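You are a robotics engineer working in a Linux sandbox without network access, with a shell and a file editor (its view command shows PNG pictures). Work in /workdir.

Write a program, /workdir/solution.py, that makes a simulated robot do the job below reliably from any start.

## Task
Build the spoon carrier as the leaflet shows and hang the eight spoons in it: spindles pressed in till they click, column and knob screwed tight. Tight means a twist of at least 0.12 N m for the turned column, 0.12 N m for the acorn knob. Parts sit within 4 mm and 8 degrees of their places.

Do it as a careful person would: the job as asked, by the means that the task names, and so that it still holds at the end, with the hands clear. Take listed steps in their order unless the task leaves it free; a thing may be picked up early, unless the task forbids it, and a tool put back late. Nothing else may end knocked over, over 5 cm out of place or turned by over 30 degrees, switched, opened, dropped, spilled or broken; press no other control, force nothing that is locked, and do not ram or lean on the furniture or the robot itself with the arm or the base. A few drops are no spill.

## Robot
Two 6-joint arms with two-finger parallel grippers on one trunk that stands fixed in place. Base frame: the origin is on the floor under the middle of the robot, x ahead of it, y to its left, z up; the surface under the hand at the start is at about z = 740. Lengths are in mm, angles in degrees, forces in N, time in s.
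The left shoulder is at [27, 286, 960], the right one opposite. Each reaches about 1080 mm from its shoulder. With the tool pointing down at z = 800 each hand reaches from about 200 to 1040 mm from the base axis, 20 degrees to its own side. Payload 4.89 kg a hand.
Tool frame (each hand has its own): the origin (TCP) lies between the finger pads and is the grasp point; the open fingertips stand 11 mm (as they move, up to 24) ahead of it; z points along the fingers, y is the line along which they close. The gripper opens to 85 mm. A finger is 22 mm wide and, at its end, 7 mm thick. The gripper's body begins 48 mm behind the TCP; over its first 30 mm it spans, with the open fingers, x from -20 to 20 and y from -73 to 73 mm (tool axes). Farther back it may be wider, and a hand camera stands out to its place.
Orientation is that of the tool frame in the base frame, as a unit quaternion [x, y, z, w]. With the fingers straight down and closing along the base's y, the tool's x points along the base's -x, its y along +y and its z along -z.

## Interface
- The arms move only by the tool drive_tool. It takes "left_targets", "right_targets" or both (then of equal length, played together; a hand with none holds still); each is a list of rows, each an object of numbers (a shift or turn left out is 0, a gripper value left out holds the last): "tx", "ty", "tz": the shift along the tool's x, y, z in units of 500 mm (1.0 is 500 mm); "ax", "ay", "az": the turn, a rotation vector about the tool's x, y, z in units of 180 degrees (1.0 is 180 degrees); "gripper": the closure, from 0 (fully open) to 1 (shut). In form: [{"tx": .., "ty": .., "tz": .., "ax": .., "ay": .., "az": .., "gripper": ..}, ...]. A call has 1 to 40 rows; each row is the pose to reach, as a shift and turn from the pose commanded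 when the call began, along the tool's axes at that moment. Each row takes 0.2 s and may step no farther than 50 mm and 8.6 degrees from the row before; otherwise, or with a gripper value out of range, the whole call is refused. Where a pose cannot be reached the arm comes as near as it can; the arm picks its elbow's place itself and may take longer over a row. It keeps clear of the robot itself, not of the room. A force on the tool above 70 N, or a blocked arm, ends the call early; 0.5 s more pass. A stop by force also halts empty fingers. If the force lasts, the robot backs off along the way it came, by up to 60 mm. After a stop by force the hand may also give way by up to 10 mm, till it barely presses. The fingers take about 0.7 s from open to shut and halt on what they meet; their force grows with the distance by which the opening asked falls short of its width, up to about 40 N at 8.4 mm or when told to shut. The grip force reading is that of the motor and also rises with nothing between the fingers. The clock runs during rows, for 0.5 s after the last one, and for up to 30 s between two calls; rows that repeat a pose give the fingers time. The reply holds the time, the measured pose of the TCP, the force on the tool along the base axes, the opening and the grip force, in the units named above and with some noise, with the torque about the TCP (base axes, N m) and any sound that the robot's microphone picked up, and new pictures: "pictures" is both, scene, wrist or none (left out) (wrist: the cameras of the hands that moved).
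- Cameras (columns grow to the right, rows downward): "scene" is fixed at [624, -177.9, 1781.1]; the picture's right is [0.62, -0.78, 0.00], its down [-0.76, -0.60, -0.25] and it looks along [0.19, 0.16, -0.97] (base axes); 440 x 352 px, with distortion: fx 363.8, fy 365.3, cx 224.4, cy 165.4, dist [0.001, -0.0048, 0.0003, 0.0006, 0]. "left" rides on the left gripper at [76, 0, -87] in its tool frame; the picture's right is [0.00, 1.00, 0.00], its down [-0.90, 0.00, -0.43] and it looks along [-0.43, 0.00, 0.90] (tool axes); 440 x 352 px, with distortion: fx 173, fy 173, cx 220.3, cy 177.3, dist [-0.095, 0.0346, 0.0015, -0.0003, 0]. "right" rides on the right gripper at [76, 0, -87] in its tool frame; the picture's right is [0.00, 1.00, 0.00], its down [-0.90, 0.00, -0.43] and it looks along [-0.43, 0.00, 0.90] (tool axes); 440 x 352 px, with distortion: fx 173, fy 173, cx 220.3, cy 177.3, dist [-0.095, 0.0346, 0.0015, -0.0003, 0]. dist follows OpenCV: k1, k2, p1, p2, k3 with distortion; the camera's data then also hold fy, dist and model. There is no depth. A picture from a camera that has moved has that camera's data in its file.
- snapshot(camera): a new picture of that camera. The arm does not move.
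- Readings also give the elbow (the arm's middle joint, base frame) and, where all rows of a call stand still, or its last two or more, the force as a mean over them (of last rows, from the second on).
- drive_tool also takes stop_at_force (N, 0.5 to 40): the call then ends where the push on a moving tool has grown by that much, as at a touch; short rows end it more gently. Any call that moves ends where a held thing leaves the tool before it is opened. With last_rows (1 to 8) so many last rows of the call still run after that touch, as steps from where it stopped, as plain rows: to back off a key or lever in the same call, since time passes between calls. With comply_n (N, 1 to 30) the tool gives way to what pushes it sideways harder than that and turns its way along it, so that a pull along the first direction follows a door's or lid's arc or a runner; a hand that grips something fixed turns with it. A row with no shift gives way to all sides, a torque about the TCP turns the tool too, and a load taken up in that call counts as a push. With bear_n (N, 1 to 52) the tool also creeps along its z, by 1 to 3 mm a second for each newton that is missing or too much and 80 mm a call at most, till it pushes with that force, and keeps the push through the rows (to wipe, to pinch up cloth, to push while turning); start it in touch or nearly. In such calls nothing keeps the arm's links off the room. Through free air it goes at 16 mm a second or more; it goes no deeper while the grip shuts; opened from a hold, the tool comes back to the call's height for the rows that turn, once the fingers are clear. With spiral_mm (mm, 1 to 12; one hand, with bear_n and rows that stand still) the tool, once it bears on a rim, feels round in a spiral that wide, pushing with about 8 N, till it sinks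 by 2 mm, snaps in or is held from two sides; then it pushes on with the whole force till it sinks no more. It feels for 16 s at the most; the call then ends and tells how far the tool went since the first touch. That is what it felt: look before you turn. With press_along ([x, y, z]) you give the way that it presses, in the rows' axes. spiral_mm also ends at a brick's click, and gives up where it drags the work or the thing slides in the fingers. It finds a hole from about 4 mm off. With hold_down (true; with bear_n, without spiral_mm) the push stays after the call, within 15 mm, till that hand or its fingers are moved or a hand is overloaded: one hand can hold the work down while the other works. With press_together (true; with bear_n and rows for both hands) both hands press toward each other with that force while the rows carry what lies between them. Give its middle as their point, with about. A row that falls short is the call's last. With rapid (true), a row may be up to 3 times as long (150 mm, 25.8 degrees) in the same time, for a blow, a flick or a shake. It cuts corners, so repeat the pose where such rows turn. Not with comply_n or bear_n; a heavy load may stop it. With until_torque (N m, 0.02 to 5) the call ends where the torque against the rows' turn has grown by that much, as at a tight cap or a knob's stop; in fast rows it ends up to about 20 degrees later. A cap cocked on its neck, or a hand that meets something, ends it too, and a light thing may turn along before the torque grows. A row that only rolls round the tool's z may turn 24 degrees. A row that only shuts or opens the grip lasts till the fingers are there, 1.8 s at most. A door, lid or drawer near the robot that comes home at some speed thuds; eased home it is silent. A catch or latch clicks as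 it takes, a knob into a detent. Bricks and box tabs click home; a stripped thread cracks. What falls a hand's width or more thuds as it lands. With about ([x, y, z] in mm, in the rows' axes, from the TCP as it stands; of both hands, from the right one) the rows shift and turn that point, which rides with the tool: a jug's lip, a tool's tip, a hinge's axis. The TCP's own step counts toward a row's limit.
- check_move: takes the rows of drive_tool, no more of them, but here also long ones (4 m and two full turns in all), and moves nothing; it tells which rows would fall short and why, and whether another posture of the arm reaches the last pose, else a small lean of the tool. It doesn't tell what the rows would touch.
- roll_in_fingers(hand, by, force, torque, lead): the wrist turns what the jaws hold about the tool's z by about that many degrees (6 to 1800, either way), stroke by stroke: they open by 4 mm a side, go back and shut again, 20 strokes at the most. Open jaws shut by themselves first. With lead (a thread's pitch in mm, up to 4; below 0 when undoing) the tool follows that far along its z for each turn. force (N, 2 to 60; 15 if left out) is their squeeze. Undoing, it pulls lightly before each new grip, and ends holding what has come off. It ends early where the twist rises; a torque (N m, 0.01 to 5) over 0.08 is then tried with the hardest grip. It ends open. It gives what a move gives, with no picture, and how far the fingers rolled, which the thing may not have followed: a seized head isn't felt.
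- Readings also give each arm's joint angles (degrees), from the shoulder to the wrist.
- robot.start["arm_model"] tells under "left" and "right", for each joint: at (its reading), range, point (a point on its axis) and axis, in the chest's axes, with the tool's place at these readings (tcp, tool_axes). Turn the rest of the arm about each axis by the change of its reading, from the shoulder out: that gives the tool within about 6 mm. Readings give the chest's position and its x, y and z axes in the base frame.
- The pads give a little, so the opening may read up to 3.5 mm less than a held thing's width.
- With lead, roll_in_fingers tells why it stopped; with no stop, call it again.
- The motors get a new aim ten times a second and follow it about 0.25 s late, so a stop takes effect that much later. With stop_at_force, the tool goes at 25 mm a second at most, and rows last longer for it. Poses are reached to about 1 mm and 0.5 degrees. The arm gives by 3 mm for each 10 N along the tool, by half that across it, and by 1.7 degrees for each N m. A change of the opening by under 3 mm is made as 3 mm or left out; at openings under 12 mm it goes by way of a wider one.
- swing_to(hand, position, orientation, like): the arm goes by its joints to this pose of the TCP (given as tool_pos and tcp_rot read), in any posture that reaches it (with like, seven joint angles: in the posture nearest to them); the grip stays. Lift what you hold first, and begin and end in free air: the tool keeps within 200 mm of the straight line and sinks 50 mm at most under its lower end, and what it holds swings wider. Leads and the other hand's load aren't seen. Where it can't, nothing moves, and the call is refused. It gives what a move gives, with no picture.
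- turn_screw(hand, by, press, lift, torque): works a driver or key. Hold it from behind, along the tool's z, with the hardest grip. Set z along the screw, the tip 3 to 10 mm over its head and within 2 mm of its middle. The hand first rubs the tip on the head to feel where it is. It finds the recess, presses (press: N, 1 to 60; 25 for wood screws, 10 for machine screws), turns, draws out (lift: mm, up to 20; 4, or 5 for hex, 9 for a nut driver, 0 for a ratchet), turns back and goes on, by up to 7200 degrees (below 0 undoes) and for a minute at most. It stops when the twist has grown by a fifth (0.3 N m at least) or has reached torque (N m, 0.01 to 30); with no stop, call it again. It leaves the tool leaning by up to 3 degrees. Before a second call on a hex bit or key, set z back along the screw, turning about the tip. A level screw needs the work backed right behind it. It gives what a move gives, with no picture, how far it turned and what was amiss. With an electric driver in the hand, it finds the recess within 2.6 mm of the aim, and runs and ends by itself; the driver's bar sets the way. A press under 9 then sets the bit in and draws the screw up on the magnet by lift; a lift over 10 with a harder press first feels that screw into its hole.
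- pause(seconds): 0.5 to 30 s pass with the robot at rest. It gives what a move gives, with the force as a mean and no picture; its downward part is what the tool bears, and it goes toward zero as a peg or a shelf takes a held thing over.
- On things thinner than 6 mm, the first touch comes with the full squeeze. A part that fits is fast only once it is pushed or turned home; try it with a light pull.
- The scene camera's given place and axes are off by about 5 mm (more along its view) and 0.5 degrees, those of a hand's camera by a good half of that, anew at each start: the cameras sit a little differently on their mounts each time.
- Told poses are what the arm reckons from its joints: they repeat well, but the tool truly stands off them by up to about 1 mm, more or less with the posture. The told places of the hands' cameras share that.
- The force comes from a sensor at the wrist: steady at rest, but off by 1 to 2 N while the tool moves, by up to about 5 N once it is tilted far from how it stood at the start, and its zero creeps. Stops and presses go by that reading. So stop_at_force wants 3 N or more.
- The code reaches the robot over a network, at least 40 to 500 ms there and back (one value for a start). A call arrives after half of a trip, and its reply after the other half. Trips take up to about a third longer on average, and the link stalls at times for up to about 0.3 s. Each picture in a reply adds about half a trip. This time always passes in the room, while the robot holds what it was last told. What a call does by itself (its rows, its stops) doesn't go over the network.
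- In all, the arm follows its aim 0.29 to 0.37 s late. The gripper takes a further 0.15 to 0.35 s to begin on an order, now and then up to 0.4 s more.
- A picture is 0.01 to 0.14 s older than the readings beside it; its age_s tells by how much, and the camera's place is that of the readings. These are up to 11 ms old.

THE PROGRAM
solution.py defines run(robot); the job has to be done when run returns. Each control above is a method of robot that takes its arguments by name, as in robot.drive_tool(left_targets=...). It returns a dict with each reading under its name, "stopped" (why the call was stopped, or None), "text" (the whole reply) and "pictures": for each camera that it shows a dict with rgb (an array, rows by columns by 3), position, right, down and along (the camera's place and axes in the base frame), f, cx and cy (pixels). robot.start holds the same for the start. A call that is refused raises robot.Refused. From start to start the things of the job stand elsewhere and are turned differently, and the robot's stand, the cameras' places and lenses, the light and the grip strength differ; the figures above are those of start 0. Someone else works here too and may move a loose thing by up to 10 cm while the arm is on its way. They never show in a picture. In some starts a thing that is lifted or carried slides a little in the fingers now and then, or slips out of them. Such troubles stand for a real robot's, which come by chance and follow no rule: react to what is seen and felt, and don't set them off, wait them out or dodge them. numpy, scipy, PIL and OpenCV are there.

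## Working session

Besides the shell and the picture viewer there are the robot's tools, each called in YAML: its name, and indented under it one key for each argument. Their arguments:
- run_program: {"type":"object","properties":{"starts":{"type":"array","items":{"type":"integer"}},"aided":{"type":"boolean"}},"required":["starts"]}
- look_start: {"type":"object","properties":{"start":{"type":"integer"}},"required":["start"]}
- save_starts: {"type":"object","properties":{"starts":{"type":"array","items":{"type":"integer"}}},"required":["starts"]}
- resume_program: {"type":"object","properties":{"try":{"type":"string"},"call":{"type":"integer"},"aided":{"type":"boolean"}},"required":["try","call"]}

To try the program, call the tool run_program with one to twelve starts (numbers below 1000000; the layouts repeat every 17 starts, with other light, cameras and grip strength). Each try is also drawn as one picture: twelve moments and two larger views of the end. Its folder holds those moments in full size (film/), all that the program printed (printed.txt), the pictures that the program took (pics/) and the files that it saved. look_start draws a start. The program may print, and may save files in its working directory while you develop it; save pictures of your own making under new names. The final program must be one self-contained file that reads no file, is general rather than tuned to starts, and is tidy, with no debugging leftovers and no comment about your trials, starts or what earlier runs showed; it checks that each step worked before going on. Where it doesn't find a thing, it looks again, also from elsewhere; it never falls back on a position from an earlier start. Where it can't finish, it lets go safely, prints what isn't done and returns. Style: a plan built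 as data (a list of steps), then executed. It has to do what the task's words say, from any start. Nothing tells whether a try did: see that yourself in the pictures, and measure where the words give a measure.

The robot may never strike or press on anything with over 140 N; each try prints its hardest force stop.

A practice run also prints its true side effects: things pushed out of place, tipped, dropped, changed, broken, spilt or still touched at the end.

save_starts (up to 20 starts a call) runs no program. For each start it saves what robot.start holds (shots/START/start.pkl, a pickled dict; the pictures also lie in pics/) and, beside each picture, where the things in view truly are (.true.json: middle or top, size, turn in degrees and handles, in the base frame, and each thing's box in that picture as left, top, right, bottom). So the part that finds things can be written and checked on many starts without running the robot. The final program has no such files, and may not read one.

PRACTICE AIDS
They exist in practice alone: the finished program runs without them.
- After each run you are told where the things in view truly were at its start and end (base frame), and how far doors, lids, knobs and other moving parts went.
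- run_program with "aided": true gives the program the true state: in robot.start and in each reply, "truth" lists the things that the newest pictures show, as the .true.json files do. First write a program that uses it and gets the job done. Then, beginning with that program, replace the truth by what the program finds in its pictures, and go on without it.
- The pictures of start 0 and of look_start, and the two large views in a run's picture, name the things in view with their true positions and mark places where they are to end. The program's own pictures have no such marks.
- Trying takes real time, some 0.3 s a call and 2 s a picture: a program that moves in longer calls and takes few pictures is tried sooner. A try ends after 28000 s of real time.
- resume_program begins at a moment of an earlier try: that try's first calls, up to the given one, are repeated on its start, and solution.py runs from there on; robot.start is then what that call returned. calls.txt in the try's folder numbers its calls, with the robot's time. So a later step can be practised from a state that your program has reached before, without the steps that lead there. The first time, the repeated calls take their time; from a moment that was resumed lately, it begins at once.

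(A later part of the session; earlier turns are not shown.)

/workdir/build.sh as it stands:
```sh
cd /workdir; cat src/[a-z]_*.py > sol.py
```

```bash
cd /workdir; cat dev.py
```

```text
# ================================================================ DEVELOPMENT WRAPPER
import pickle, time, traceback, os, contextlib, io
np.set_printoptions(precision=1, suppress=True, linewidth=200)
LOGF = None
STATE = dict(n=0, truth=None, clock=0)
TRUE_NAME = {"foot": "round foot", "column": "turned column", "knob": "acorn knob", "slotted wheel": "slotted wheel",
             "small wheel": "small wheel", "spindle": "turned spindle", "spoon": "boxwood spoon"}
KINDS = {k.name: k for k in (LEAFLET, RACK, BLOCK, SLOTTED, SMALL, FOOT, COLUMN, KNOB, SPINDLE, SPOON)}


def log(*a):
    LOGF.write(" ".join(str(x) for x in a) + "\n"); LOGF.flush()


class Capped(Exception): pass


class Proxy:
    def __init__(s, robot):
        s.r, s.start, s.Refused = robot, robot.start, robot.Refused

    def __getattr__(s, name):
        def f(**k):
            STATE["n"] += 1
            try:
                rep = getattr(s.r, name)(**k)
            except s.r.Refused as e:
                log(" ", STATE["n"], name, "REFUSED", e); raise
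            h = k.get("hand") or k.get("camera") or ("left" if "left_targets" in k else "right")
            if rep.get("truth") is not None: STATE["truth"] = rep["truth"]
            opt = {a: b for a, b in k.items() if "targets" not in a and a not in ("hand", "camera")}
            rows = k.get(h + "_targets")
            if name != "snapshot":
                q = Rotation.from_quat(rep[h + "_tcp_rot"]).as_matrix()
                log(" ", STATE["n"], f"{rep['clock']:.0f}s", h[0], name[:5], len(rows) if rows else "", opt or "", np.array(rep[h + "_tool_pos"]),
                    f"lean{slant(-q[:, 2]):.0f}", "F", np.array(rep[h + "_wrist_force"]), f"Tz{rep[h + '_ft_torque'][2]:.2f}", "gap", rep[h + "_finger_gap"],
                    *(["STOP", rep["stopped"]] if rep["stopped"] else []), *(["HEARD", rep["heard"]] if rep.get("heard") else []),
                    *(["rolled", rep.get("fingers rolled")] if name == "roll_in_fingers" else []))
                STATE["clock"] = rep["clock"]
                if rep["clock"] > CAP: raise Capped()
                extra = [l for l in rep["text"].split("\n") if l.split(":")[0] not in rep and "joints allow" not in l and l != rep["stopped"] and not l.startswith("stopped")]
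                extra += [f"{a}={b}" for a, b in rep.items() if not a.startswith(("left_", "right_", "chest")) and a not in ("text", "pictures", "clock", "stopped", "truth", "heard", "fingers rolled", "strokes") and "joints allow" not in a and not a.startswith("stopped in")]
                if extra: log("     TEXT", extra)
            return rep
        return f


def dump_world(world):
    ix = lambda h: None if h is None else world.things.index(h) if isinstance(h, Thing) else h.name
    return dict(things=[(t.kind.name, t.local.copy(), ix(t.holder), t.lost, False, t.pose.copy()) for t in world.things],
                front=world.front, site=world.site)


def error(thing):
    tr = STATE["truth"]
    if not tr: return ""
    tr = tr["things"] if isinstance(tr, dict) else tr
    if thing.kind in (BLOCK, RACK):
        kids = [t for t in CELL.world.things if t.holder is thing]
        return "kid " + error(kids[0]) if kids else ""
    c = [t for t in tr if t["name"] == TRUE_NAME.get(thing.kind.name)]
    if not c: return "(no truth)"
    t = min(c, key=lambda t: norm(thing.middle - t["centre"]))
    out = f"err {thing.middle - t['centre']} tilt {slant(thing.pose[:3, 2]):.0f}/{t['tilt']}"
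    if thing.kind is SPOON: out += f" yaw {bearing(thing.pose[:3, 0]):.0f},{bearing(thing.pose[:3, 2]):.0f}/{t['yaw']} xz {thing.pose[2, 0]:.1f}"
    if thing.kind.period == 45: out += f" dyaw {wrap(bearing(thing.pose[:3, 0]) - t['yaw'], 45):.1f}"
    return out


def instrument():
    g = globals()
    _look, _fit = Arm.look, fit
    scores = []

    def look(arm):
        v = _look(arm)
        pickle.dump(dict(pic={k: x for k, x in v.picture.items() if k != "rgb"}, png=cv2.imencode(".png", v.picture["rgb"])[1], hand=arm.name, tool=v.tool, gap=arm.gap, trim=arm.trim,
                         colour=arm.table_colour, truth=STATE["truth"], world=dump_world(arm.world)), open(f"v{STATE['n']:04d}.pkl", "wb"))
        log(" ", STATE["n"], "look")
        return v
    Arm.look = look

    def fit2(*a, **k):
        r = _fit(*a, **k); scores.append(round(r[1], 2)); return r
    g["fit"] = fit2

    def traced(name, thing_of, show_scores=True):
        f = g[name]

        def w(*a, **k):
            th = thing_of(*a); before = th.pose.copy(); scores.clear()
            try:
                return f(*a, **k)
            finally:
                d = inverse(before) @ th.pose
                log(name.upper(), th.kind.name, scores if show_scores else max(scores or [0]), "moved", th.middle - at(before @ th.kind.middle),
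                    f"{norm(rotation_vector(d)):.1f}deg", error(th))
        g[name] = w
    traced("confirm", lambda w, t, *a: t)
    traced("find", lambda c, t, *a: t, False)
    _locate = locate

    def locate2(w, th, *a):
        r = _locate(w, th, *a); log("  locate", th.kind.name, at(r[1] @ th.kind.middle), f"tilt {slant(r[1][:3, 2]):.0f} {r[0]:.2f}", "seat" if r[2] else "")
        if th.kind is SPOON and th.holder is None: log("    facing", "down" if r[1][2, 0] > .5 else "up" if r[1][2, 0] < -.5 else "side")
        pass; return r
    g["locate"] = locate2
    _pick = pick

    def pick2(arm, m):
        log("PICK", m.part.kind.name, arm.name, "grasp", [x is m.grasp for x in m.part.kind.grasps].index(True), m.part.middle, "->", at(m.seat.pose), m.seat.holder and m.seat.holder.kind.name)
        return _pick(arm, m)
    g["pick"] = pick2
    _settle = settle

    def settle2(arm, tool, seat):
        r = _settle(arm, tool, seat); log("SETTLE", r, at(arm.pose) - at(tool)); return r
    g["settle"] = settle2
    _drag = drag

    def drag2(cell, part):
        before = part.middle; log("DRAG", part.kind.name, before); _drag(cell, part); log("DRAGGED to", part.middle)
    g["drag"] = drag2
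    _twist = twist

    def twist2(*a):
        r = _twist(*a); log("TWIST", r); return r
    g["twist"] = twist2
    _init = Trouble.__init__

    def init(s, *a):
        _init(s, *a); log("TROUBLE", *a, "<", " ".join(f.name for f in traceback.extract_stack()[-8:-1] if f.name not in ("w", "f")))
    Trouble.__init__ = init


def dropper(cell, seed):
    """practice only: opens the fingers at a random moment of chosen carries, to exercise the recovery"""
    rng = np.random.default_rng(seed)
    plan = {k: set(rng.choice(8 if k in ("spindle", "spoon") else 1, n, replace=False).tolist()) if n >= 1 else set(np.flatnonzero(rng.random(2) < (n, n / 2)).tolist()) for k, n in DROPS.items()} if rng.random() < DROP_SHARE else {}
    log("DROPPLAN", plan)
    g = globals(); _pick, _call, _mount = pick, Arm.call, mount
    count, fuse = {}, [None]

    def pick3(arm, m):
        k = m.part.kind.name; n = count.get(k, 0)
        fresh = m.part.holder is not None or m.part.kind not in SUPPLY
        count[k] = n + fresh
        fuse[0] = rng.uniform(0.4, 4.2) if fresh and n in plan.get(k, ()) else None
        return _pick(arm, m)

    def call3(arm, control, **o):
        key = arm.name + "_targets"
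        if fuse[0] is not None and arm.held is not None and key in o and "gripper" not in o[key][0] and "bear_n" not in o:
            rows = o[key]
            if len(rows) * 0.2 + 1.0 > fuse[0]:
                i = int(fuse[0] / 0.2); fuse[0] = None
                rows = (rows + rows[-1:] * 9)[:i + 4]
                rows = [dict(r, gripper=1 - (arm.gap + 10) / 85) if n >= i else r for n, r in enumerate(rows)]
                part = arm.held; local = part.local; part.put(part.pose)
                _call(arm, control, **{key: rows})
                part.local, part.holder = local, arm
                log("DEVDROP", arm.held.kind.name, arm.held.middle)
                return arm.drive([arm.pose], 0)
            fuse[0] -= len(rows) * 0.2 + 1.0
        return _call(arm, control, **o)

    def mount3(cell, kind, count=1):
        return _mount(cell, kind, count - (8 - len(cell.world.all(kind)) if kind in SUPPLY else 0))
    g["pick"], Arm.call, g["mount"] = pick3, call3, mount3
    for st in PLAN:
        if st.action is _mount: st.action = mount3


def run(robot):
    global LOGF, CELL
    LOGF = open("log.txt", "w")
    instrument()
    CELL = cell = Cell(Proxy(robot))
    first = 0
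    if DROPS: globals()["ATTEMPTS"] = 6
    if DROPS: dropper(cell, int(robot.start["left_tool_pos"][0] * 10 + robot.start["right_tool_pos"][0] * 1000))
    if RESUME:
        s = pickle.load(open(RESUME, "rb")); first = s["step"]; STATE["n"] = s["n"]
        w = cell.world; w.front, w.site = s["world"]["front"], s["world"]["site"]
        w.things = [Thing(KINDS[t[0]], t[1], None, t[3], t[2] is not None and s["world"]["things"][t[2]][0] == "slotted wheel") for t in s["world"]["things"]]
        for th, t in zip(w.things, s["world"]["things"]):
            th.holder = None if t[2] is None else cell.arms[t[2]] if isinstance(t[2], str) else w.things[t[2]]
        for h, (trim, col) in s["cams"].items(): cell.arms[h].trim, cell.arms[h].table_colour = trim, col
        cell.arm = cell.arms[s["arm"]]
    for index, step in enumerate(PLAN):
        if index < first or index in SKIP: continue
        if index > LAST:
            try:
                globals()["CAP"] = 99999; find(cell, cell.world.carrier())
                tr = STATE["truth"]; tr = tr["things"] if isinstance(tr, dict) else tr
                print("spindles z/tilt", *[f"{t['centre'][2]:.0f}/{t['tilt']}" for t in tr if t["name"] == "turned spindle"])
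                cell.use(None)
            except Trouble: pass
            print("stopped before", step.name); return
        log("STEP", index, step.name, "call", STATE["n"], f"cpu {time.process_time():.0f}")
        pickle.dump(dict(step=index, n=STATE["n"], world=dump_world(cell.world), arm=cell.arm.name,
                         cams={h: (a.trim, a.table_colour) for h, a in cell.arms.items()}), open(f"s{index:02d}.pkl", "wb"))
        if index in HOOKS:
            try: log("HOOK", HOOKS[index]); exec(HOOKS[index], globals(), dict(cell=cell, w=cell.world))
            except Capped: print("hook ended"); return
            except Trouble: pass
        try:
            with contextlib.redirect_stdout(io.StringIO()): ok = attempt(cell, step)
        except Capped:
            log("CAPPED"); print("capped in", step.name); return
        except Exception:
            log(traceback.format_exc()); print("CRASH", traceback.format_exc()[-400:]); return
        strays = [t for t in cell.world.things if t.kind in SUPPLY and t.holder is None]
        if not ok and DROPS and strays and cell.arm.held is None:
            log("GIVEN UP ON", strays[0].kind.name); print("gave up a", strays[0].kind.name); cell.world.things.remove(strays[0]); continue
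        if not ok:
            let_go(cell); print("NOT DONE", step.name); log("NOT DONE"); return
    if DROPS:
        try:
            for hand, heading in (("left", 50), ("right", -50)):
                arm = cell.use(hand)
                arm.travel(pose(at(cell.world.one(FOOT).pose) + 90 * Z) @ turn(Z, -heading) @ turn(Y, -62) @ DOWN @ shift(Z, -260) @ turn(Z, 0) @ pose(-CAMERA * (1, 1, 0)), 85); arm.look()
            cell.use(None)
        except (Trouble, Capped): pass
    log("DONE"); print("DONE", STATE["clock"])


def roll_test(cell, count):
    """practice only: lays spindles down, rolls them against the leaflet and fetches them back"""
    w = cell.world; rng = np.random.default_rng(3)
    for i in range(count):
        try:
            recover(cell); part = [p for p in w.all(SPINDLE) if p.holder is not None][0]
            leaf = w.one(LEAFLET).pose; yaw = bearing(leaf[:3, 0]); ahead = turn(Z, yaw)[:3, 0]
            seats = []
            for side in rng.permutation(np.arange(-190, 191, 20)):
                for back in (90, 120, 150):
                    T = pose(at(leaf) + side * leaf[:3, 1] - back * ahead) @ turn(Z, yaw + 90) @ SPINDLE.rests[0]
                    way = np.concatenate([apply(pose(k * ahead) @ T, SPINDLE.points) for k in np.arange(-40, back - 30, 10)])
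                    if distance(w.without(part), way, 30).min() > 20: seats.append(Seat(None, T))
            side = 1
            seats = sorted(seats, key=lambda s: -side * at(s.pose)[1] + rng.uniform(0, 250))[:8]
            carry(cell, [part], seats); find(cell, part)
            for _ in range(4):
                gap = float((at(leaf) - part.middle) @ ahead)
                if gap < 14: break
                push = min(gap - 7, 75) + 12
                head, lean, roll = grid((-50, -30, -15, 0, 15, 30, 50), (35, 45, 55), (0, 90, 180, 270))
                tools = pose(part.middle * (1, 1, 0) + 744 * Z - 22 * ahead) @ turn(Z, yaw + head) @ turn(Y, -lean) @ DOWN @ shift(Z, -fingertip(0) - 9) @ turn(Z, roll)
                costs = np.array([w.price(h, np.stack([tools, tools @ shift(Z, -45), pose(push * ahead) @ tools, pose(push * ahead) @ tools @ shift(Z, -45)], 1), 0, [part, w.one(LEAFLET)]) + np.abs(head) / 10 for h in HANDS])
                if not np.isfinite(costs.min()): log("NOPUSH"); break
                h, k = np.unravel_index(costs.argmin(), costs.shape); arm, tool = cell.use(list(HANDS)[h]), tools[k]
                arm.travel(tool @ shift(Z, -45), 0); arm.line(tool); arm.feel(pose(np.linspace(0, push, 20)[:, None] * ahead) @ tool, 6); arm.back_off()
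                part.local = pose((push - 12) * ahead) @ part.local; part.lost = True
                find(cell, part)
            log("ROLLED to", part.middle, "gap to leaflet", round(float((at(leaf) - part.middle) @ ahead)), "n", STATE["n"])
            t0 = STATE["clock"]
            for k in range(3):
                try:
                    recover(cell); carry(cell, [part], w.seats(SUPPLY, SPINDLE) if 0 else free_spots(w, part, SPINDLE.rests[0], 10)); break
                except MISHAPS: pass
            log("FETCHED", part.middle, "drags", part.drags, "time", round(STATE["clock"] - t0)); print("fetched", part.middle, "drags", part.drags)
        except MISHAPS as e:
            log("TESTFAIL", e)
```

```bash
cd /workdir; export OMP_NUM_THREADS=1; sh build.sh; cp sol.py solution.py; cp sol.py sol_final_b.py; python sigcheck.py | grep -v " top$"; awk 'length>120' sol.py; timeout 500 python fake.py 5 | tail -5; cmp sol.py solution.py && echo same
```

```text
5 OK [692.  16.] 2153s 74pics cpu36 sma>:l0/0/0 foo>:l5/0/0 kno>:l8/0/0 col:l5/3/0 slo:l0/0/0 spi:l0/0/0 spi:l0/0/0 spi:l0/0/0 spi:l0/0/0 spi:l0/0/0 spi:l0/0/0 spi:l0/0/0 spi:l3/1/2 sma:l0/0/0 kno:l0/0/0 spo:r0/3/1 spo:r0/3/4 spo:r4/3/3 T-135 spo:r0/3/1 spo:r0/0/4 spo:r4/3/3 T-135 spo:r0/3/4 spo:r3/1/2
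same
```

run_program:
  starts: [193,194,195,196,197,198,199,200,201,202,203,204]

```text
start 193: the program ran to its end; ended at 1574 s after 612 calls; force stops 0; side effects: none; picture: runs/061_start193/film.png
truly, at the start (base frame, mm): round foot middle [910.0, -124.0, 766.0], turned 107.0 degrees; slotted wheel middle [734.0, 329.0, 751.0], turned 16.0 degrees; small wheel middle [734.0, -14.0, 751.0], turned -142.0 degrees; boxwood spoon middle [895.0, -269.0, 829.0], turned -104.0 degrees; boxwood spoon middle [882.0, -323.0, 829.0], turned -104.0 degrees; boxwood spoon middle [869.0, -378.0, 829.0], turned -104.0 degrees; boxwood spoon middle [856.0, -432.0, 829.0], turned -104.0 degrees; boxwood spoon middle [950.0, -282.0, 829.0], turned -104.0 degrees; boxwood spoon middle [936.0, -336.0, 829.0], turned -104.0 degrees; boxwood spoon middle [923.0, -391.0, 829.0], turned -104.0 degrees; boxwood spoon middle [910.0, -445.0, 829.0], turned -104.0 degrees; turned column middle [1006.0, 6.0, 755.0], turned 50.0 degrees; acorn knob middle [678.0, -404.0, 753.0], turned 133.0 degrees; turned spindle middle [877.0, 190.0, 781.0], turned -89.0 degrees; turned spindle middle [877.0, 152.0, 781.0], turned -89.0 degrees; turned spindle middle [878.0, 114.0, 781.0], turned -89.0 degrees
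truly, at the end (base frame, mm): round foot middle [692.0, -16.0, 766.0], turned -156.0 degrees; slotted wheel middle [692.0, -16.0, 865.0], turned -130.0 degrees; small wheel middle [692.0, -16.0, 927.0], turned -85.0 degrees; boxwood spoon middle [621.0, -21.0, 843.0], turned -84.0 degrees; boxwood spoon middle [698.0, -87.0, 843.0], turned 5.0 degrees; boxwood spoon middle [645.0, -69.0, 843.0], turned -40.0 degrees; boxwood spoon middle [638.0, 30.0, 843.0], turned -130.0 degrees; boxwood spoon middle [746.0, -62.0, 843.0], turned 50.0 degrees; boxwood spoon middle [761.0, -12.0, 843.0], turned 95.0 degrees; boxwood spoon middle [738.0, 37.0, 843.0], turned 140.0 degrees; boxwood spoon middle [686.0, 53.0, 843.0], turned -174.0 degrees; turned column middle [692.0, -16.0, 865.0], turned -55.0 degrees; acorn knob middle [692.0, -16.0, 958.0], turned -170.0 degrees; turned spindle middle [673.0, 20.0, 890.0], turned 63.0 degrees; turned spindle middle [728.0, 3.0, 890.0], turned -55.0 degrees; turned spindle middle [731.0, -29.0, 890.0], turned 80.0 degrees
While trying to screw the column tight onto the foot: the column isn't where it was.
The carrier is built and the eight spoons hang in it.

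start 194: the program ran to its end; ended at 1449 s after 523 calls; force stops 0; side effects: none; picture: runs/061_start194/film.png
truly, at the start (base frame, mm): round foot middle [848.0, 12.0, 766.0], turned -79.0 degrees; slotted wheel middle [722.0, 309.0, 751.0], turned 178.0 degrees; small wheel middle [698.0, -31.0, 751.0], turned -89.0 degrees; boxwood spoon middle [777.0, -203.0, 829.0], turned -75.0 degrees; boxwood spoon middle [791.0, -258.0, 829.0], turned -75.0 degrees; boxwood spoon middle [806.0, -312.0, 829.0], turned -75.0 degrees; boxwood spoon middle [820.0, -366.0, 829.0], turned -75.0 degrees; boxwood spoon middle [831.0, -189.0, 829.0], turned -75.0 degrees; boxwood spoon middle [846.0, -243.0, 829.0], turned -75.0 degrees; boxwood spoon middle [860.0, -297.0, 829.0], turned -75.0 degrees; boxwood spoon middle [874.0, -352.0, 829.0], turned -75.0 degrees; turned column middle [756.0, 137.0, 755.0], turned -3.0 degrees; acorn knob middle [884.0, -95.0, 753.0], turned 161.0 degrees; turned spindle middle [907.0, 296.0, 781.0], turned -97.0 degrees; turned spindle middle [902.0, 259.0, 781.0], turned -97.0 degrees; turned spindle middle [897.0, 221.0, 781.0], turned -97.0 degrees
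truly, at the end (base frame, mm): round foot middle [691.0, -18.0, 766.0], turned 15.0 degrees; slotted wheel middle [690.0, -18.0, 865.0], turned -50.0 degrees; small wheel middle [690.0, -18.0, 927.0], turned 40.0 degrees; boxwood spoon middle [698.0, 51.0, 843.0], turned 175.0 degrees; boxwood spoon middle [620.0, -10.0, 843.0], turned -94.0 degrees; boxwood spoon middle [760.0, -25.0, 843.0], turned 85.0 degrees; boxwood spoon middle [735.0, -72.0, 843.0], turned 40.0 degrees; boxwood spoon middle [646.0, 36.0, 843.0], turned -141.0 degrees; boxwood spoon middle [744.0, 26.0, 843.0], turned 130.0 degrees; boxwood spoon middle [684.0, -86.0, 843.0], turned -5.0 degrees; boxwood spoon middle [637.0, -62.0, 843.0], turned -50.0 degrees; turned column middle [691.0, -18.0, 865.0], turned -114.0 degrees; acorn knob middle [691.0, -18.0, 958.0], turned 176.0 degrees; turned spindle middle [730.0, -6.0, 890.0], turned -158.0 degrees; turned spindle middle [678.0, 22.0, 890.0], turned 9.0 degrees; turned spindle middle [727.0, -37.0, 890.0], turned -19.0 degrees
While trying to screw the column tight onto the foot: the column didn't get tight.
The carrier is built and the eight spoons hang in it.

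start 195: the program ran to its end; ended at 2040 s after 732 calls; force stops 0; side effects: sc column on the floor; picture: runs/061_start195/film.png
truly, at the start (base frame, mm): round foot middle [947.0, 19.0, 766.0], turned -78.0 degrees; slotted wheel middle [717.0, 314.0, 751.0], turned 153.0 degrees; small wheel middle [715.0, 41.0, 751.0], turned 37.0 degrees; boxwood spoon middle [776.0, -198.0, 829.0], turned -71.0 degrees; boxwood spoon middle [794.0, -251.0, 829.0], turned -71.0 degrees; boxwood spoon middle [812.0, -304.0, 829.0], turned -71.0 degrees; boxwood spoon middle [830.0, -357.0, 829.0], turned -71.0 degrees; boxwood spoon middle [829.0, -179.0, 829.0], turned -71.0 degrees; boxwood spoon middle [847.0, -232.0, 829.0], turned -71.0 degrees; boxwood spoon middle [865.0, -285.0, 829.0], turned -71.0 degrees; boxwood spoon middle [883.0, -338.0, 829.0], turned -71.0 degrees; turned column middle [1004.0, 239.0, 755.0], turned -24.0 degrees; acorn knob middle [737.0, -75.0, 753.0], turned -42.0 degrees; turned spindle middle [903.0, 264.0, 781.0], turned -94.0 degrees; turned spindle middle [901.0, 227.0, 781.0], turned -94.0 degrees; turned spindle middle [899.0, 189.0, 781.0], turned -94.0 degrees
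truly, at the end (base frame, mm): round foot middle [690.0, 56.0, 766.0], turned -30.0 degrees; slotted wheel middle [717.0, 314.0, 751.0], turned 153.0 degrees; small wheel middle [695.0, -349.0, 751.0], turned 0.0 degrees; boxwood spoon middle [776.0, -198.0, 829.0], turned -71.0 degrees; boxwood spoon middle [794.0, -251.0, 829.0], turned -71.0 degrees; boxwood spoon middle [812.0, -304.0, 829.0], turned -71.0 degrees; boxwood spoon middle [830.0, -357.0, 829.0], turned -71.0 degrees; boxwood spoon middle [829.0, -179.0, 829.0], turned -71.0 degrees; boxwood spoon middle [847.0, -232.0, 829.0], turned -71.0 degrees; boxwood spoon middle [865.0, -285.0, 829.0], turned -71.0 degrees; boxwood spoon middle [883.0, -338.0, 829.0], turned -71.0 degrees; turned column middle [518.0, 23.0, 89.0], turned 68.0 degrees; acorn knob middle [821.0, -49.0, 759.0], turned -178.0 degrees; turned spindle middle [903.0, 264.0, 781.0], turned -94.0 degrees; turned spindle middle [901.0, 227.0, 781.0], turned -94.0 degrees; turned spindle middle [899.0, 189.0, 781.0], turned -94.0 degrees
While trying to screw the column tight onto the foot: the column slipped out of the fingers.
While trying to screw the column tight onto the foot: the column wasn't found.
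While trying to screw the column tight onto the foot: the column wasn't found.
While trying to screw the column tight onto the foot: the column wasn't found.
While trying to screw the column tight onto the foot: the column wasn't found.
While trying to screw the column tight onto the foot: the column wasn't found.
While trying to screw the column tight onto the foot: the column wasn't found.
While trying to screw the column tight onto the foot: the column wasn't found.
While trying to screw the column tight onto the foot: the column wasn't found.
While trying to screw the column tight onto the foot: the column wasn't found.
Not done: screw the column tight onto the foot; slide the slotted wheel onto the column; press in spindle 1; press in spindle 2; press in spindle 3; press in spindle 4; press in spindle 5; press in spindle 6; press in spindle 7; press in spindle 8; set the small wheel onto the spindles; screw the knob tight; hang spoon 1; hang spoon 2; hang spoon 3; hang spoon 4; hang spoon 5; hang spoon 6; hang spoon 7; hang spoon 8.

start 196: the program ran to its end; ended at 1557 s after 552 calls; force stops 0; side effects: none; picture: runs/061_start196/film.png
truly, at the start (base frame, mm): round foot middle [965.0, 71.0, 766.0], turned 75.0 degrees; slotted wheel middle [744.0, 456.0, 751.0], turned 20.0 degrees; small wheel middle [715.0, 216.0, 751.0], turned -52.0 degrees; boxwood spoon middle [777.0, -81.0, 829.0], turned -93.0 degrees; boxwood spoon middle [774.0, -137.0, 829.0], turned -93.0 degrees; boxwood spoon middle [771.0, -193.0, 829.0], turned -93.0 degrees; boxwood spoon middle [768.0, -248.0, 829.0], turned -93.0 degrees; boxwood spoon middle [833.0, -84.0, 829.0], turned -93.0 degrees; boxwood spoon middle [830.0, -140.0, 829.0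], turned -93.0 degrees; boxwood spoon middle [827.0, -196.0, 829.0], turned -93.0 degrees; boxwood spoon middle [824.0, -252.0, 829.0], turned -93.0 degrees; turned column middle [769.0, 145.0, 755.0], turned 67.0 degrees; acorn knob middle [922.0, -169.0, 753.0], turned 87.0 degrees; turned spindle middle [898.0, 319.0, 781.0], turned -84.0 degrees; turned spindle middle [902.0, 281.0, 781.0], turned -84.0 degrees; turned spindle middle [906.0, 243.0, 781.0], turned -84.0 degrees
truly, at the end (base frame, mm): round foot middle [683.0, 87.0, 766.0], turned 171.0 degrees; slotted wheel middle [683.0, 87.0, 865.0], turned 97.0 degrees; small wheel middle [683.0, 88.0, 927.0], turned 142.0 degrees; boxwood spoon middle [627.0, 131.0, 843.0], turned -128.0 degrees; boxwood spoon middle [738.0, 44.0, 843.0], turned 52.0 degrees; boxwood spoon middle [753.0, 95.0, 843.0], turned 96.0 degrees; boxwood spoon middle [613.0, 79.0, 843.0], turned -82.0 degrees; boxwood spoon middle [675.0, 156.0, 843.0], turned -173.0 degrees; boxwood spoon middle [639.0, 31.0, 843.0], turned -38.0 degrees; boxwood spoon middle [692.0, 17.0, 843.0], turned 7.0 degrees; boxwood spoon middle [725.0, 142.0, 843.0], turned 142.0 degrees; turned column middle [683.0, 87.0, 865.0], turned -62.0 degrees; acorn knob middle [683.0, 87.0, 958.0], turned -71.0 degrees; turned spindle middle [694.0, 127.0, 890.0], turned 22.0 degrees; turned spindle middle [722.0, 77.0, 890.0], turned 37.0 degrees; turned spindle middle [719.0, 108.0, 890.0], turned -54.0 degrees
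While trying to hang spoon 4: the spoon slipped out of the fingers.
The carrier is built and the eight spoons hang in it.

start 197: the program ran to its end; ended at 1529 s after 591 calls; force stops 0; side effects: none; picture: runs/061_start197/film.png
truly, at the start (base frame, mm): round foot middle [984.0, 77.0, 766.0], turned 92.0 degrees; slotted wheel middle [706.0, 317.0, 751.0], turned -34.0 degrees; small wheel middle [772.0, 79.0, 751.0], turned 94.0 degrees; boxwood spoon middle [860.0, -134.0, 829.0], turned -113.0 degrees; boxwood spoon middle [838.0, -186.0, 829.0], turned -113.0 degrees; boxwood spoon middle [816.0, -237.0, 829.0], turned -113.0 degrees; boxwood spoon middle [794.0, -289.0, 829.0], turned -113.0 degrees; boxwood spoon middle [912.0, -156.0, 829.0], turned -113.0 degrees; boxwood spoon middle [890.0, -208.0, 829.0], turned -113.0 degrees; boxwood spoon middle [868.0, -259.0, 829.0], turned -113.0 degrees; boxwood spoon middle [846.0, -311.0, 829.0], turned -113.0 degrees; turned column middle [1016.0, 288.0, 770.0], turned -70.0 degrees; acorn knob middle [709.0, -126.0, 753.0], turned -157.0 degrees; turned spindle middle [878.0, 334.0, 781.0], turned -91.0 degrees; turned spindle middle [878.0, 296.0, 781.0], turned -91.0 degrees; turned spindle middle [877.0, 258.0, 781.0], turned -91.0 degrees
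truly, at the end (base frame, mm): round foot middle [691.0, 9.0, 766.0], turned 165.0 degrees; slotted wheel middle [691.0, 9.0, 865.0], turned -35.0 degrees; small wheel middle [691.0, 9.0, 927.0], turned 145.0 degrees; boxwood spoon middle [622.0, -4.0, 843.0], turned -80.0 degrees; boxwood spoon middle [703.0, -62.0, 843.0], turned 10.0 degrees; boxwood spoon middle [651.0, -48.0, 843.0], turned -37.0 degrees; boxwood spoon middle [679.0, 78.0, 843.0], turned -170.0 degrees; boxwood spoon middle [750.0, -31.0, 843.0], turned 54.0 degrees; boxwood spoon middle [761.0, 20.0, 843.0], turned 100.0 degrees; boxwood spoon middle [733.0, 66.0, 843.0], turned 145.0 degrees; boxwood spoon middle [635.0, 49.0, 843.0], turned -125.0 degrees; turned column middle [691.0, 9.0, 865.0], turned -133.0 degrees; acorn knob middle [691.0, 9.0, 958.0], turned 26.0 degrees; turned spindle middle [651.0, 17.0, 890.0], turned -109.0 degrees; turned spindle middle [714.0, -26.0, 890.0], turned -5.0 degrees; turned spindle middle [683.0, -32.0, 890.0], turned -92.0 degrees
While trying to stand the knob ready: the fingers didn't close properly on the knob.
The carrier is built and the eight spoons hang in it.

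start 198: the program ran to its end; ended at 1683 s after 579 calls; force stops 0; side effects: none; picture: runs/061_start198/film.png
truly, at the start (base frame, mm): round foot middle [687.0, -292.0, 766.0], turned 144.0 degrees; slotted wheel middle [729.0, 429.0, 751.0], turned -150.0 degrees; small wheel middle [722.0, 149.0, 751.0], turned 37.0 degrees; boxwood spoon middle [841.0, -193.0, 829.0], turned -82.0 degrees; boxwood spoon middle [848.0, -248.0, 829.0], turned -82.0 degrees; boxwood spoon middle [856.0, -304.0, 829.0], turned -82.0 degrees; boxwood spoon middle [864.0, -359.0, 829.0], turned -82.0 degrees; boxwood spoon middle [896.0, -185.0, 829.0], turned -82.0 degrees; boxwood spoon middle [904.0, -241.0, 829.0], turned -82.0 degrees; boxwood spoon middle [911.0, -296.0, 829.0], turned -82.0 degrees; boxwood spoon middle [919.0, -352.0, 829.0], turned -82.0 degrees; turned column middle [965.0, 50.0, 755.0], turned 30.0 degrees; acorn knob middle [829.0, -26.0, 753.0], turned -174.0 degrees; turned spindle middle [895.0, 276.0, 781.0], turned -98.0 degrees; turned spindle middle [890.0, 238.0, 781.0], turned -98.0 degrees; turned spindle middle [885.0, 200.0, 781.0], turned -98.0 degrees
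truly, at the end (base frame, mm): round foot middle [690.0, -18.0, 766.0], turned -109.0 degrees; slotted wheel middle [689.0, -18.0, 865.0], turned -6.0 degrees; small wheel middle [689.0, -17.0, 927.0], turned 129.0 degrees; boxwood spoon middle [698.0, 51.0, 843.0], turned 174.0 degrees; boxwood spoon middle [621.0, -10.0, 843.0], turned -96.0 degrees; boxwood spoon middle [758.0, -26.0, 843.0], turned 84.0 degrees; boxwood spoon middle [733.0, -72.0, 843.0], turned 40.0 degrees; boxwood spoon middle [645.0, 37.0, 843.0], turned -142.0 degrees; boxwood spoon middle [744.0, 25.0, 843.0], turned 129.0 degrees; boxwood spoon middle [683.0, -87.0, 843.0], turned -6.0 degrees; boxwood spoon middle [635.0, -61.0, 843.0], turned -52.0 degrees; turned column middle [690.0, -18.0, 865.0], turned -80.0 degrees; acorn knob middle [690.0, -18.0, 958.0], turned -115.0 degrees; turned spindle middle [729.0, -6.0, 890.0], turned -158.0 degrees; turned spindle middle [725.0, -38.0, 890.0], turned -21.0 degrees; turned spindle middle [653.0, 2.0, 890.0], turned -78.0 degrees
While trying to slide the slotted wheel onto the column: the slotted wheel isn't where it was.
The carrier is built and the eight spoons hang in it.

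start 199: the program ran to its end; ended at 1610 s after 582 calls; force stops 0; side effects: none; picture: runs/061_start199/film.png
truly, at the start (base frame, mm): round foot middle [886.0, 68.0, 766.0], turned -116.0 degrees; slotted wheel middle [701.0, 472.0, 751.0], turned 34.0 degrees; small wheel middle [697.0, 217.0, 751.0], turned 71.0 degrees; boxwood spoon middle [828.0, -126.0, 829.0], turned -107.0 degrees; boxwood spoon middle [812.0, -180.0, 829.0], turned -107.0 degrees; boxwood spoon middle [796.0, -233.0, 829.0], turned -107.0 degrees; boxwood spoon middle [780.0, -287.0, 829.0], turned -107.0 degrees; boxwood spoon middle [882.0, -142.0, 829.0], turned -107.0 degrees; boxwood spoon middle [865.0, -196.0, 829.0], turned -107.0 degrees; boxwood spoon middle [849.0, -249.0, 829.0], turned -107.0 degrees; boxwood spoon middle [833.0, -303.0, 829.0], turned -107.0 degrees; turned column middle [1059.0, 303.0, 755.0], turned 140.0 degrees; acorn knob middle [980.0, -101.0, 753.0], turned -42.0 degrees; turned spindle middle [884.0, 365.0, 781.0], turned -89.0 degrees; turned spindle middle [885.0, 327.0, 781.0], turned -89.0 degrees; turned spindle middle [885.0, 289.0, 781.0], turned -89.0 degrees
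truly, at the end (base frame, mm): round foot middle [692.0, 32.0, 766.0], turned -26.0 degrees; slotted wheel middle [692.0, 33.0, 865.0], turned -14.0 degrees; small wheel middle [692.0, 33.0, 927.0], turned 166.0 degrees; boxwood spoon middle [657.0, 94.0, 843.0], turned -150.0 degrees; boxwood spoon middle [674.0, -35.0, 843.0], turned -14.0 degrees; boxwood spoon middle [760.0, 17.0, 843.0], turned 75.0 degrees; boxwood spoon middle [710.0, 101.0, 843.0], turned 164.0 degrees; boxwood spoon middle [633.0, -3.0, 843.0], turned -59.0 degrees; boxwood spoon middle [730.0, -28.0, 843.0], turned 31.0 degrees; boxwood spoon middle [752.0, 67.0, 843.0], turned 120.0 degrees; boxwood spoon middle [623.0, 49.0, 843.0], turned -104.0 degrees; turned column middle [692.0, 32.0, 865.0], turned 137.0 degrees; acorn knob middle [692.0, 32.0, 958.0], turned -168.0 degrees; turned spindle middle [725.0, 8.0, 890.0], turned -29.0 degrees; turned spindle middle [698.0, -8.0, 890.0], turned -74.0 degrees; turned spindle middle [668.0, 0.0, 890.0], turned -130.0 degrees
While trying to stand the knob ready: the knob slipped out of the fingers.
While trying to screw the knob tight: the knob didn't get tight.
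The carrier is built and the eight spoons hang in it.

start 200: the program ran to its end; ended at 1616 s after 544 calls; force stops 0; side effects: none; picture: runs/061_start200/film.png
truly, at the start (base frame, mm): round foot middle [776.0, 86.0, 766.0], turned 96.0 degrees; slotted wheel middle [703.0, 564.0, 751.0], turned 155.0 degrees; small wheel middle [751.0, 260.0, 751.0], turned 154.0 degrees; boxwood spoon middle [800.0, -111.0, 829.0], turned -72.0 degrees; boxwood spoon middle [818.0, -164.0, 829.0], turned -72.0 degrees; boxwood spoon middle [835.0, -217.0, 829.0], turned -72.0 degrees; boxwood spoon middle [853.0, -271.0, 829.0], turned -72.0 degrees; boxwood spoon middle [853.0, -93.0, 829.0], turned -72.0 degrees; boxwood spoon middle [871.0, -147.0, 829.0], turned -72.0 degrees; boxwood spoon middle [888.0, -200.0, 829.0], turned -72.0 degrees; boxwood spoon middle [906.0, -253.0, 829.0], turned -72.0 degrees; turned column middle [909.0, 482.0, 761.0], turned 30.0 degrees; acorn knob middle [925.0, 23.0, 753.0], turned -54.0 degrees; turned spindle middle [884.0, 358.0, 781.0], turned -96.0 degrees; turned spindle middle [880.0, 320.0, 781.0], turned -96.0 degrees; turned spindle middle [876.0, 282.0, 781.0], turned -96.0 degrees
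truly, at the end (base frame, mm): round foot middle [692.0, 57.0, 766.0], turned 179.0 degrees; slotted wheel middle [692.0, 57.0, 865.0], turned 139.0 degrees; small wheel middle [692.0, 57.0, 927.0], turned -131.0 degrees; boxwood spoon middle [638.0, 104.0, 843.0], turned -131.0 degrees; boxwood spoon middle [621.0, 51.0, 843.0], turned -87.0 degrees; boxwood spoon middle [697.0, -14.0, 843.0], turned 5.0 degrees; boxwood spoon middle [646.0, 3.0, 843.0], turned -41.0 degrees; boxwood spoon middle [688.0, 127.0, 843.0], turned -178.0 degrees; boxwood spoon middle [739.0, 109.0, 843.0], turned 137.0 degrees; boxwood spoon middle [761.0, 61.0, 843.0], turned 93.0 degrees; boxwood spoon middle [745.0, 12.0, 843.0], turned 50.0 degrees; turned column middle [692.0, 57.0, 865.0], turned -148.0 degrees; acorn knob middle [692.0, 57.0, 958.0], turned 117.0 degrees; turned spindle middle [731.0, 44.0, 890.0], turned -11.0 degrees; turned spindle middle [710.0, 20.0, 890.0], turned -55.0 degrees; turned spindle middle [679.0, 18.0, 890.0], turned 64.0 degrees
While trying to hang spoon 4: a pose is out of reach.
The carrier is built and the eight spoons hang in it.

start 201: the program ran to its end; ended at 1560 s after 511 calls; force stops 0; side effects: none; picture: runs/061_start201/film.png
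truly, at the start (base frame, mm): round foot middle [998.0, -7.0, 766.0], turned -94.0 degrees; slotted wheel middle [721.0, 444.0, 751.0], turned -132.0 degrees; small wheel middle [737.0, 215.0, 751.0], turned -1.0 degrees; boxwood spoon middle [687.0, -101.0, 829.0], turned -57.0 degrees; boxwood spoon middle [717.0, -149.0, 829.0], turned -57.0 degrees; boxwood spoon middle [747.0, -196.0, 829.0], turned -57.0 degrees; boxwood spoon middle [777.0, -243.0, 829.0], turned -57.0 degrees; boxwood spoon middle [734.0, -71.0, 829.0], turned -57.0 degrees; boxwood spoon middle [764.0, -118.0, 829.0], turned -57.0 degrees; boxwood spoon middle [794.0, -166.0, 829.0], turned -57.0 degrees; boxwood spoon middle [824.0, -213.0, 829.0], turned -57.0 degrees; turned column middle [859.0, 143.0, 755.0], turned -155.0 degrees; acorn knob middle [730.0, 101.0, 753.0], turned -153.0 degrees; turned spindle middle [879.0, 341.0, 781.0], turned -89.0 degrees; turned spindle middle [879.0, 303.0, 781.0], turned -89.0 degrees; turned spindle middle [880.0, 265.0, 781.0], turned -89.0 degrees
truly, at the end (base frame, mm): round foot middle [684.0, 97.0, 766.0], turned -117.0 degrees; slotted wheel middle [683.0, 97.0, 865.0], turned -45.0 degrees; small wheel middle [683.0, 97.0, 927.0], turned 180.0 degrees; boxwood spoon middle [733.0, 145.0, 843.0], turned 134.0 degrees; boxwood spoon middle [632.0, 47.0, 843.0], turned -47.0 degrees; boxwood spoon middle [683.0, 26.0, 843.0], turned -1.0 degrees; boxwood spoon middle [754.0, 95.0, 843.0], turned 89.0 degrees; boxwood spoon middle [633.0, 147.0, 843.0], turned -136.0 degrees; boxwood spoon middle [684.0, 168.0, 843.0], turned 179.0 degrees; boxwood spoon middle [614.0, 98.0, 843.0], turned -91.0 degrees; boxwood spoon middle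 [732.0, 47.0, 843.0], turned 45.0 degrees; turned column middle [684.0, 97.0, 865.0], turned -46.0 degrees; acorn knob middle [684.0, 97.0, 958.0], turned 56.0 degrees; turned spindle middle [721.0, 81.0, 890.0], turned 32.0 degrees; turned spindle middle [699.0, 134.0, 890.0], turned -76.0 degrees; turned spindle middle [721.0, 112.0, 890.0], turned -61.0 degrees
The carrier is built and the eight spoons hang in it.

start 202: the program ran to its end; ended at 1499 s after 596 calls; force stops 0; side effects: none; picture: runs/061_start202/film.png
truly, at the start (base frame, mm): round foot middle [904.0, 106.0, 766.0], turned 3.0 degrees; slotted wheel middle [708.0, 500.0, 751.0], turned -173.0 degrees; small wheel middle [700.0, 116.0, 751.0], turned -159.0 degrees; boxwood spoon middle [880.0, -47.0, 829.0], turned -107.0 degrees; boxwood spoon middle [864.0, -101.0, 829.0], turned -107.0 degrees; boxwood spoon middle [848.0, -154.0, 829.0], turned -107.0 degrees; boxwood spoon middle [831.0, -208.0, 829.0], turned -107.0 degrees; boxwood spoon middle [934.0, -63.0, 829.0], turned -107.0 degrees; boxwood spoon middle [917.0, -117.0, 829.0], turned -107.0 degrees; boxwood spoon middle [901.0, -171.0, 829.0], turned -107.0 degrees; boxwood spoon middle [885.0, -224.0, 829.0], turned -107.0 degrees; turned column middle [706.0, 381.0, 756.0], turned -158.0 degrees; acorn knob middle [797.0, -336.0, 753.0], turned -58.0 degrees; turned spindle middle [868.0, 398.0, 781.0], turned -103.0 degrees; turned spindle middle [859.0, 361.0, 781.0], turned -103.0 degrees; turned spindle middle [851.0, 324.0, 781.0], turned -103.0 degrees
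truly, at the end (base frame, mm): round foot middle [691.0, -15.0, 766.0], turned 74.0 degrees; slotted wheel middle [691.0, -15.0, 865.0], turned -49.0 degrees; small wheel middle [690.0, -15.0, 927.0], turned -4.0 degrees; boxwood spoon middle [621.0, -9.0, 843.0], turned -95.0 degrees; boxwood spoon middle [638.0, -62.0, 843.0], turned -49.0 degrees; boxwood spoon middle [685.0, -86.0, 843.0], turned -4.0 degrees; boxwood spoon middle [696.0, 54.0, 843.0], turned 176.0 degrees; boxwood spoon middle [737.0, -69.0, 843.0], turned 40.0 degrees; boxwood spoon middle [762.0, -20.0, 843.0], turned 85.0 degrees; boxwood spoon middle [745.0, 31.0, 843.0], turned 130.0 degrees; boxwood spoon middle [645.0, 39.0, 843.0], turned -140.0 degrees; turned column middle [691.0, -15.0, 865.0], turned -110.0 degrees; acorn knob middle [691.0, -15.0, 958.0], turned -78.0 degrees; turned spindle middle [730.0, -2.0, 890.0], turned -159.0 degrees; turned spindle middle [704.0, -54.0, 890.0], turned -65.0 degrees; turned spindle middle [673.0, -52.0, 890.0], turned -114.0 degrees
While trying to set the small wheel onto the spindles: the small wheel isn't where it was.
While trying to hang spoon 2: the spoon didn't go into its place.
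The carrier is built and the eight spoons hang in it.

start 203: the program ran to its end; ended at 1379 s after 492 calls; force stops 0; side effects: none; picture: runs/061_start203/film.png
truly, at the start (base frame, mm): round foot middle [715.0, -196.0, 766.0], turned -84.0 degrees; slotted wheel middle [706.0, 359.0, 751.0], turned -103.0 degrees; small wheel middle [680.0, 125.0, 751.0], turned 21.0 degrees; boxwood spoon middle [828.0, -233.0, 829.0], turned -90.0 degrees; boxwood spoon middle [828.0, -289.0, 829.0], turned -90.0 degrees; boxwood spoon middle [828.0, -345.0, 829.0], turned -90.0 degrees; boxwood spoon middle [828.0, -401.0, 829.0], turned -90.0 degrees; boxwood spoon middle [884.0, -233.0, 829.0], turned -90.0 degrees; boxwood spoon middle [884.0, -289.0, 829.0], turned -90.0 degrees; boxwood spoon middle [884.0, -345.0, 829.0], turned -90.0 degrees; boxwood spoon middle [884.0, -401.0, 829.0], turned -90.0 degrees; turned column middle [855.0, 353.0, 771.0], turned 129.0 degrees; acorn knob middle [871.0, -120.0, 753.0], turned -69.0 degrees; turned spindle middle [888.0, 301.0, 781.0], turned -81.0 degrees; turned spindle middle [894.0, 264.0, 781.0], turned -81.0 degrees; turned spindle middle [900.0, 226.0, 781.0], turned -81.0 degrees
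truly, at the end (base frame, mm): round foot middle [693.0, -19.0, 766.0], turned 3.0 degrees; slotted wheel middle [693.0, -18.0, 865.0], turned 42.0 degrees; small wheel middle [693.0, -19.0, 927.0], turned 132.0 degrees; boxwood spoon middle [697.0, 53.0, 843.0], turned 178.0 degrees; boxwood spoon middle [646.0, 33.0, 843.0], turned -137.0 degrees; boxwood spoon middle [763.0, -21.0, 843.0], turned 88.0 degrees; boxwood spoon middle [740.0, -71.0, 843.0], turned 44.0 degrees; boxwood spoon middle [641.0, -64.0, 843.0], turned -47.0 degrees; boxwood spoon middle [746.0, 29.0, 843.0], turned 134.0 degrees; boxwood spoon middle [690.0, -87.0, 843.0], turned -3.0 degrees; boxwood spoon middle [622.0, -15.0, 843.0], turned -92.0 degrees; turned column middle [693.0, -19.0, 865.0], turned 136.0 degrees; acorn knob middle [693.0, -19.0, 958.0], turned -41.0 degrees; turned spindle middle [656.0, -1.0, 890.0], turned -61.0 degrees; turned spindle middle [730.0, -36.0, 890.0], turned 72.0 degrees; turned spindle middle [732.0, -4.0, 890.0], turned -62.0 degrees
The carrier is built and the eight spoons hang in it.

start 204: the program ran to its end; ended at 1546 s after 535 calls; force stops 0; side effects: none; picture: runs/061_start204/film.png
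truly, at the start (base frame, mm): round foot middle [889.0, -42.0, 766.0], turned -79.0 degrees; slotted wheel middle [749.0, 339.0, 751.0], turned -71.0 degrees; small wheel middle [715.0, 21.0, 751.0], turned -55.0 degrees; boxwood spoon middle [831.0, -181.0, 829.0], turned -101.0 degrees; boxwood spoon middle [820.0, -236.0, 829.0], turned -101.0 degrees; boxwood spoon middle [809.0, -291.0, 829.0], turned -101.0 degrees; boxwood spoon middle [798.0, -346.0, 829.0], turned -101.0 degrees; boxwood spoon middle [885.0, -192.0, 829.0], turned -101.0 degrees; boxwood spoon middle [875.0, -247.0, 829.0], turned -101.0 degrees; boxwood spoon middle [864.0, -302.0, 829.0], turned -101.0 degrees; boxwood spoon middle [853.0, -357.0, 829.0], turned -101.0 degrees; turned column middle [987.0, 207.0, 755.0], turned 155.0 degrees; acorn knob middle [976.0, -257.0, 753.0], turned -86.0 degrees; turned spindle middle [913.0, 300.0, 781.0], turned -98.0 degrees; turned spindle middle [907.0, 262.0, 781.0], turned -98.0 degrees; turned spindle middle [902.0, 224.0, 781.0], turned -98.0 degrees
truly, at the end (base frame, mm): round foot middle [690.0, -39.0, 766.0], turned 10.0 degrees; slotted wheel middle [690.0, -39.0, 865.0], turned 36.0 degrees; small wheel middle [690.0, -39.0, 927.0], turned 81.0 degrees; boxwood spoon middle [731.0, -95.0, 844.0], turned 36.0 degrees; boxwood spoon middle [758.0, -50.0, 844.0], turned 81.0 degrees; boxwood spoon middle [622.0, -28.0, 844.0], turned -99.0 degrees; boxwood spoon middle [701.0, 30.0, 844.0], turned 171.0 degrees; boxwood spoon middle [635.0, -80.0, 844.0], turned -54.0 degrees; boxwood spoon middle [681.0, -108.0, 844.0], turned -10.0 degrees; boxwood spoon middle [747.0, 1.0, 844.0], turned 127.0 degrees; boxwood spoon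 middle [650.0, 17.0, 844.0], turned -145.0 degrees; turned column middle [690.0, -39.0, 865.0], turned -150.0 degrees; acorn knob middle [690.0, -39.0, 958.0], turned -59.0 degrees; turned spindle middle [730.0, -29.0, 890.0], turned -163.0 degrees; turned spindle middle [725.0, -60.0, 890.0], turned -26.0 degrees; turned spindle middle [655.0, -18.0, 890.0], turned -74.0 degrees
While trying to set the foot where both hands reach it: the small wheel isn't where it was.
The carrier is built and the eight spoons hang in it.
```

```bash
cd /workdir; export OMP_NUM_THREADS=1; cat tmp/ends.py; python tmp/ends.py 061; ls runs/061_start195 runs/061_start195/film; cat tmp/ps.py
```

```text
import sys, glob
from PIL import Image, ImageDraw
dirs = sorted(glob.glob(f'runs/{sys.argv[1]}_start*'))
W, H = 440, 352
for part in range(0, len(dirs), 6):
    sheet = Image.new('RGB', (W * 4, H * 3))
    for k, d in enumerate(dirs[part:part + 6]):
        fs = sorted(glob.glob(d + '/film/*.png'))
        for j, f in enumerate((fs[0], fs[-1])):
            im = Image.open(f).convert('RGB').resize((W, H))
            ImageDraw.Draw(im).text((4, 4), d.split('_')[1] + ' ' + f.split('/')[-1], fill=(255, 0, 0))
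            sheet.paste(im, (W * (2 * (k % 2) + j), H * (k // 2)))
    sheet.save(f'tmp/ends{part // 6}.png')
runs/061_start195:
calls.txt
film
film.png
pics
printed.txt
solution.py

runs/061_start195/film:
00_0s.png
01_67s.png
02_105s.png
03_188s.png
04_314s.png
05_449s.png
06_705s.png
07_920s.png
08_1153s.png
09_1420s.png
10_1671s.png
11_2040s.png
import sys, glob, json
import numpy as np, cv2
run, a, b = sys.argv[1], int(sys.argv[2]), int(sys.argv[3]); step = int(sys.argv[4]) if len(sys.argv) > 4 else 1
fs = [f for f in sorted(glob.glob(f'runs/{run}/pics/*.png'), key=lambda f: int(f.split('/')[-1].split('_')[0])) if a <= int(f.split('/')[-1].split('_')[0]) <= b][::step][:12]
ims = []
for f in fs:
    im = cv2.imread(f); j = json.load(open(f[:-3] + 'json'))
    cv2.putText(im, f.split('/')[-1] + ' ' + str(np.round(j['position']).astype(int)), (3, 14), 0, .5, (0, 0, 255)); ims.append(im)
while len(ims) % 4: ims.append(ims[0] * 0)
cv2.imwrite('tmp/m.png', np.vstack([np.hstack(ims[i:i + 4]) for i in range(0, len(ims), 4)]))
```

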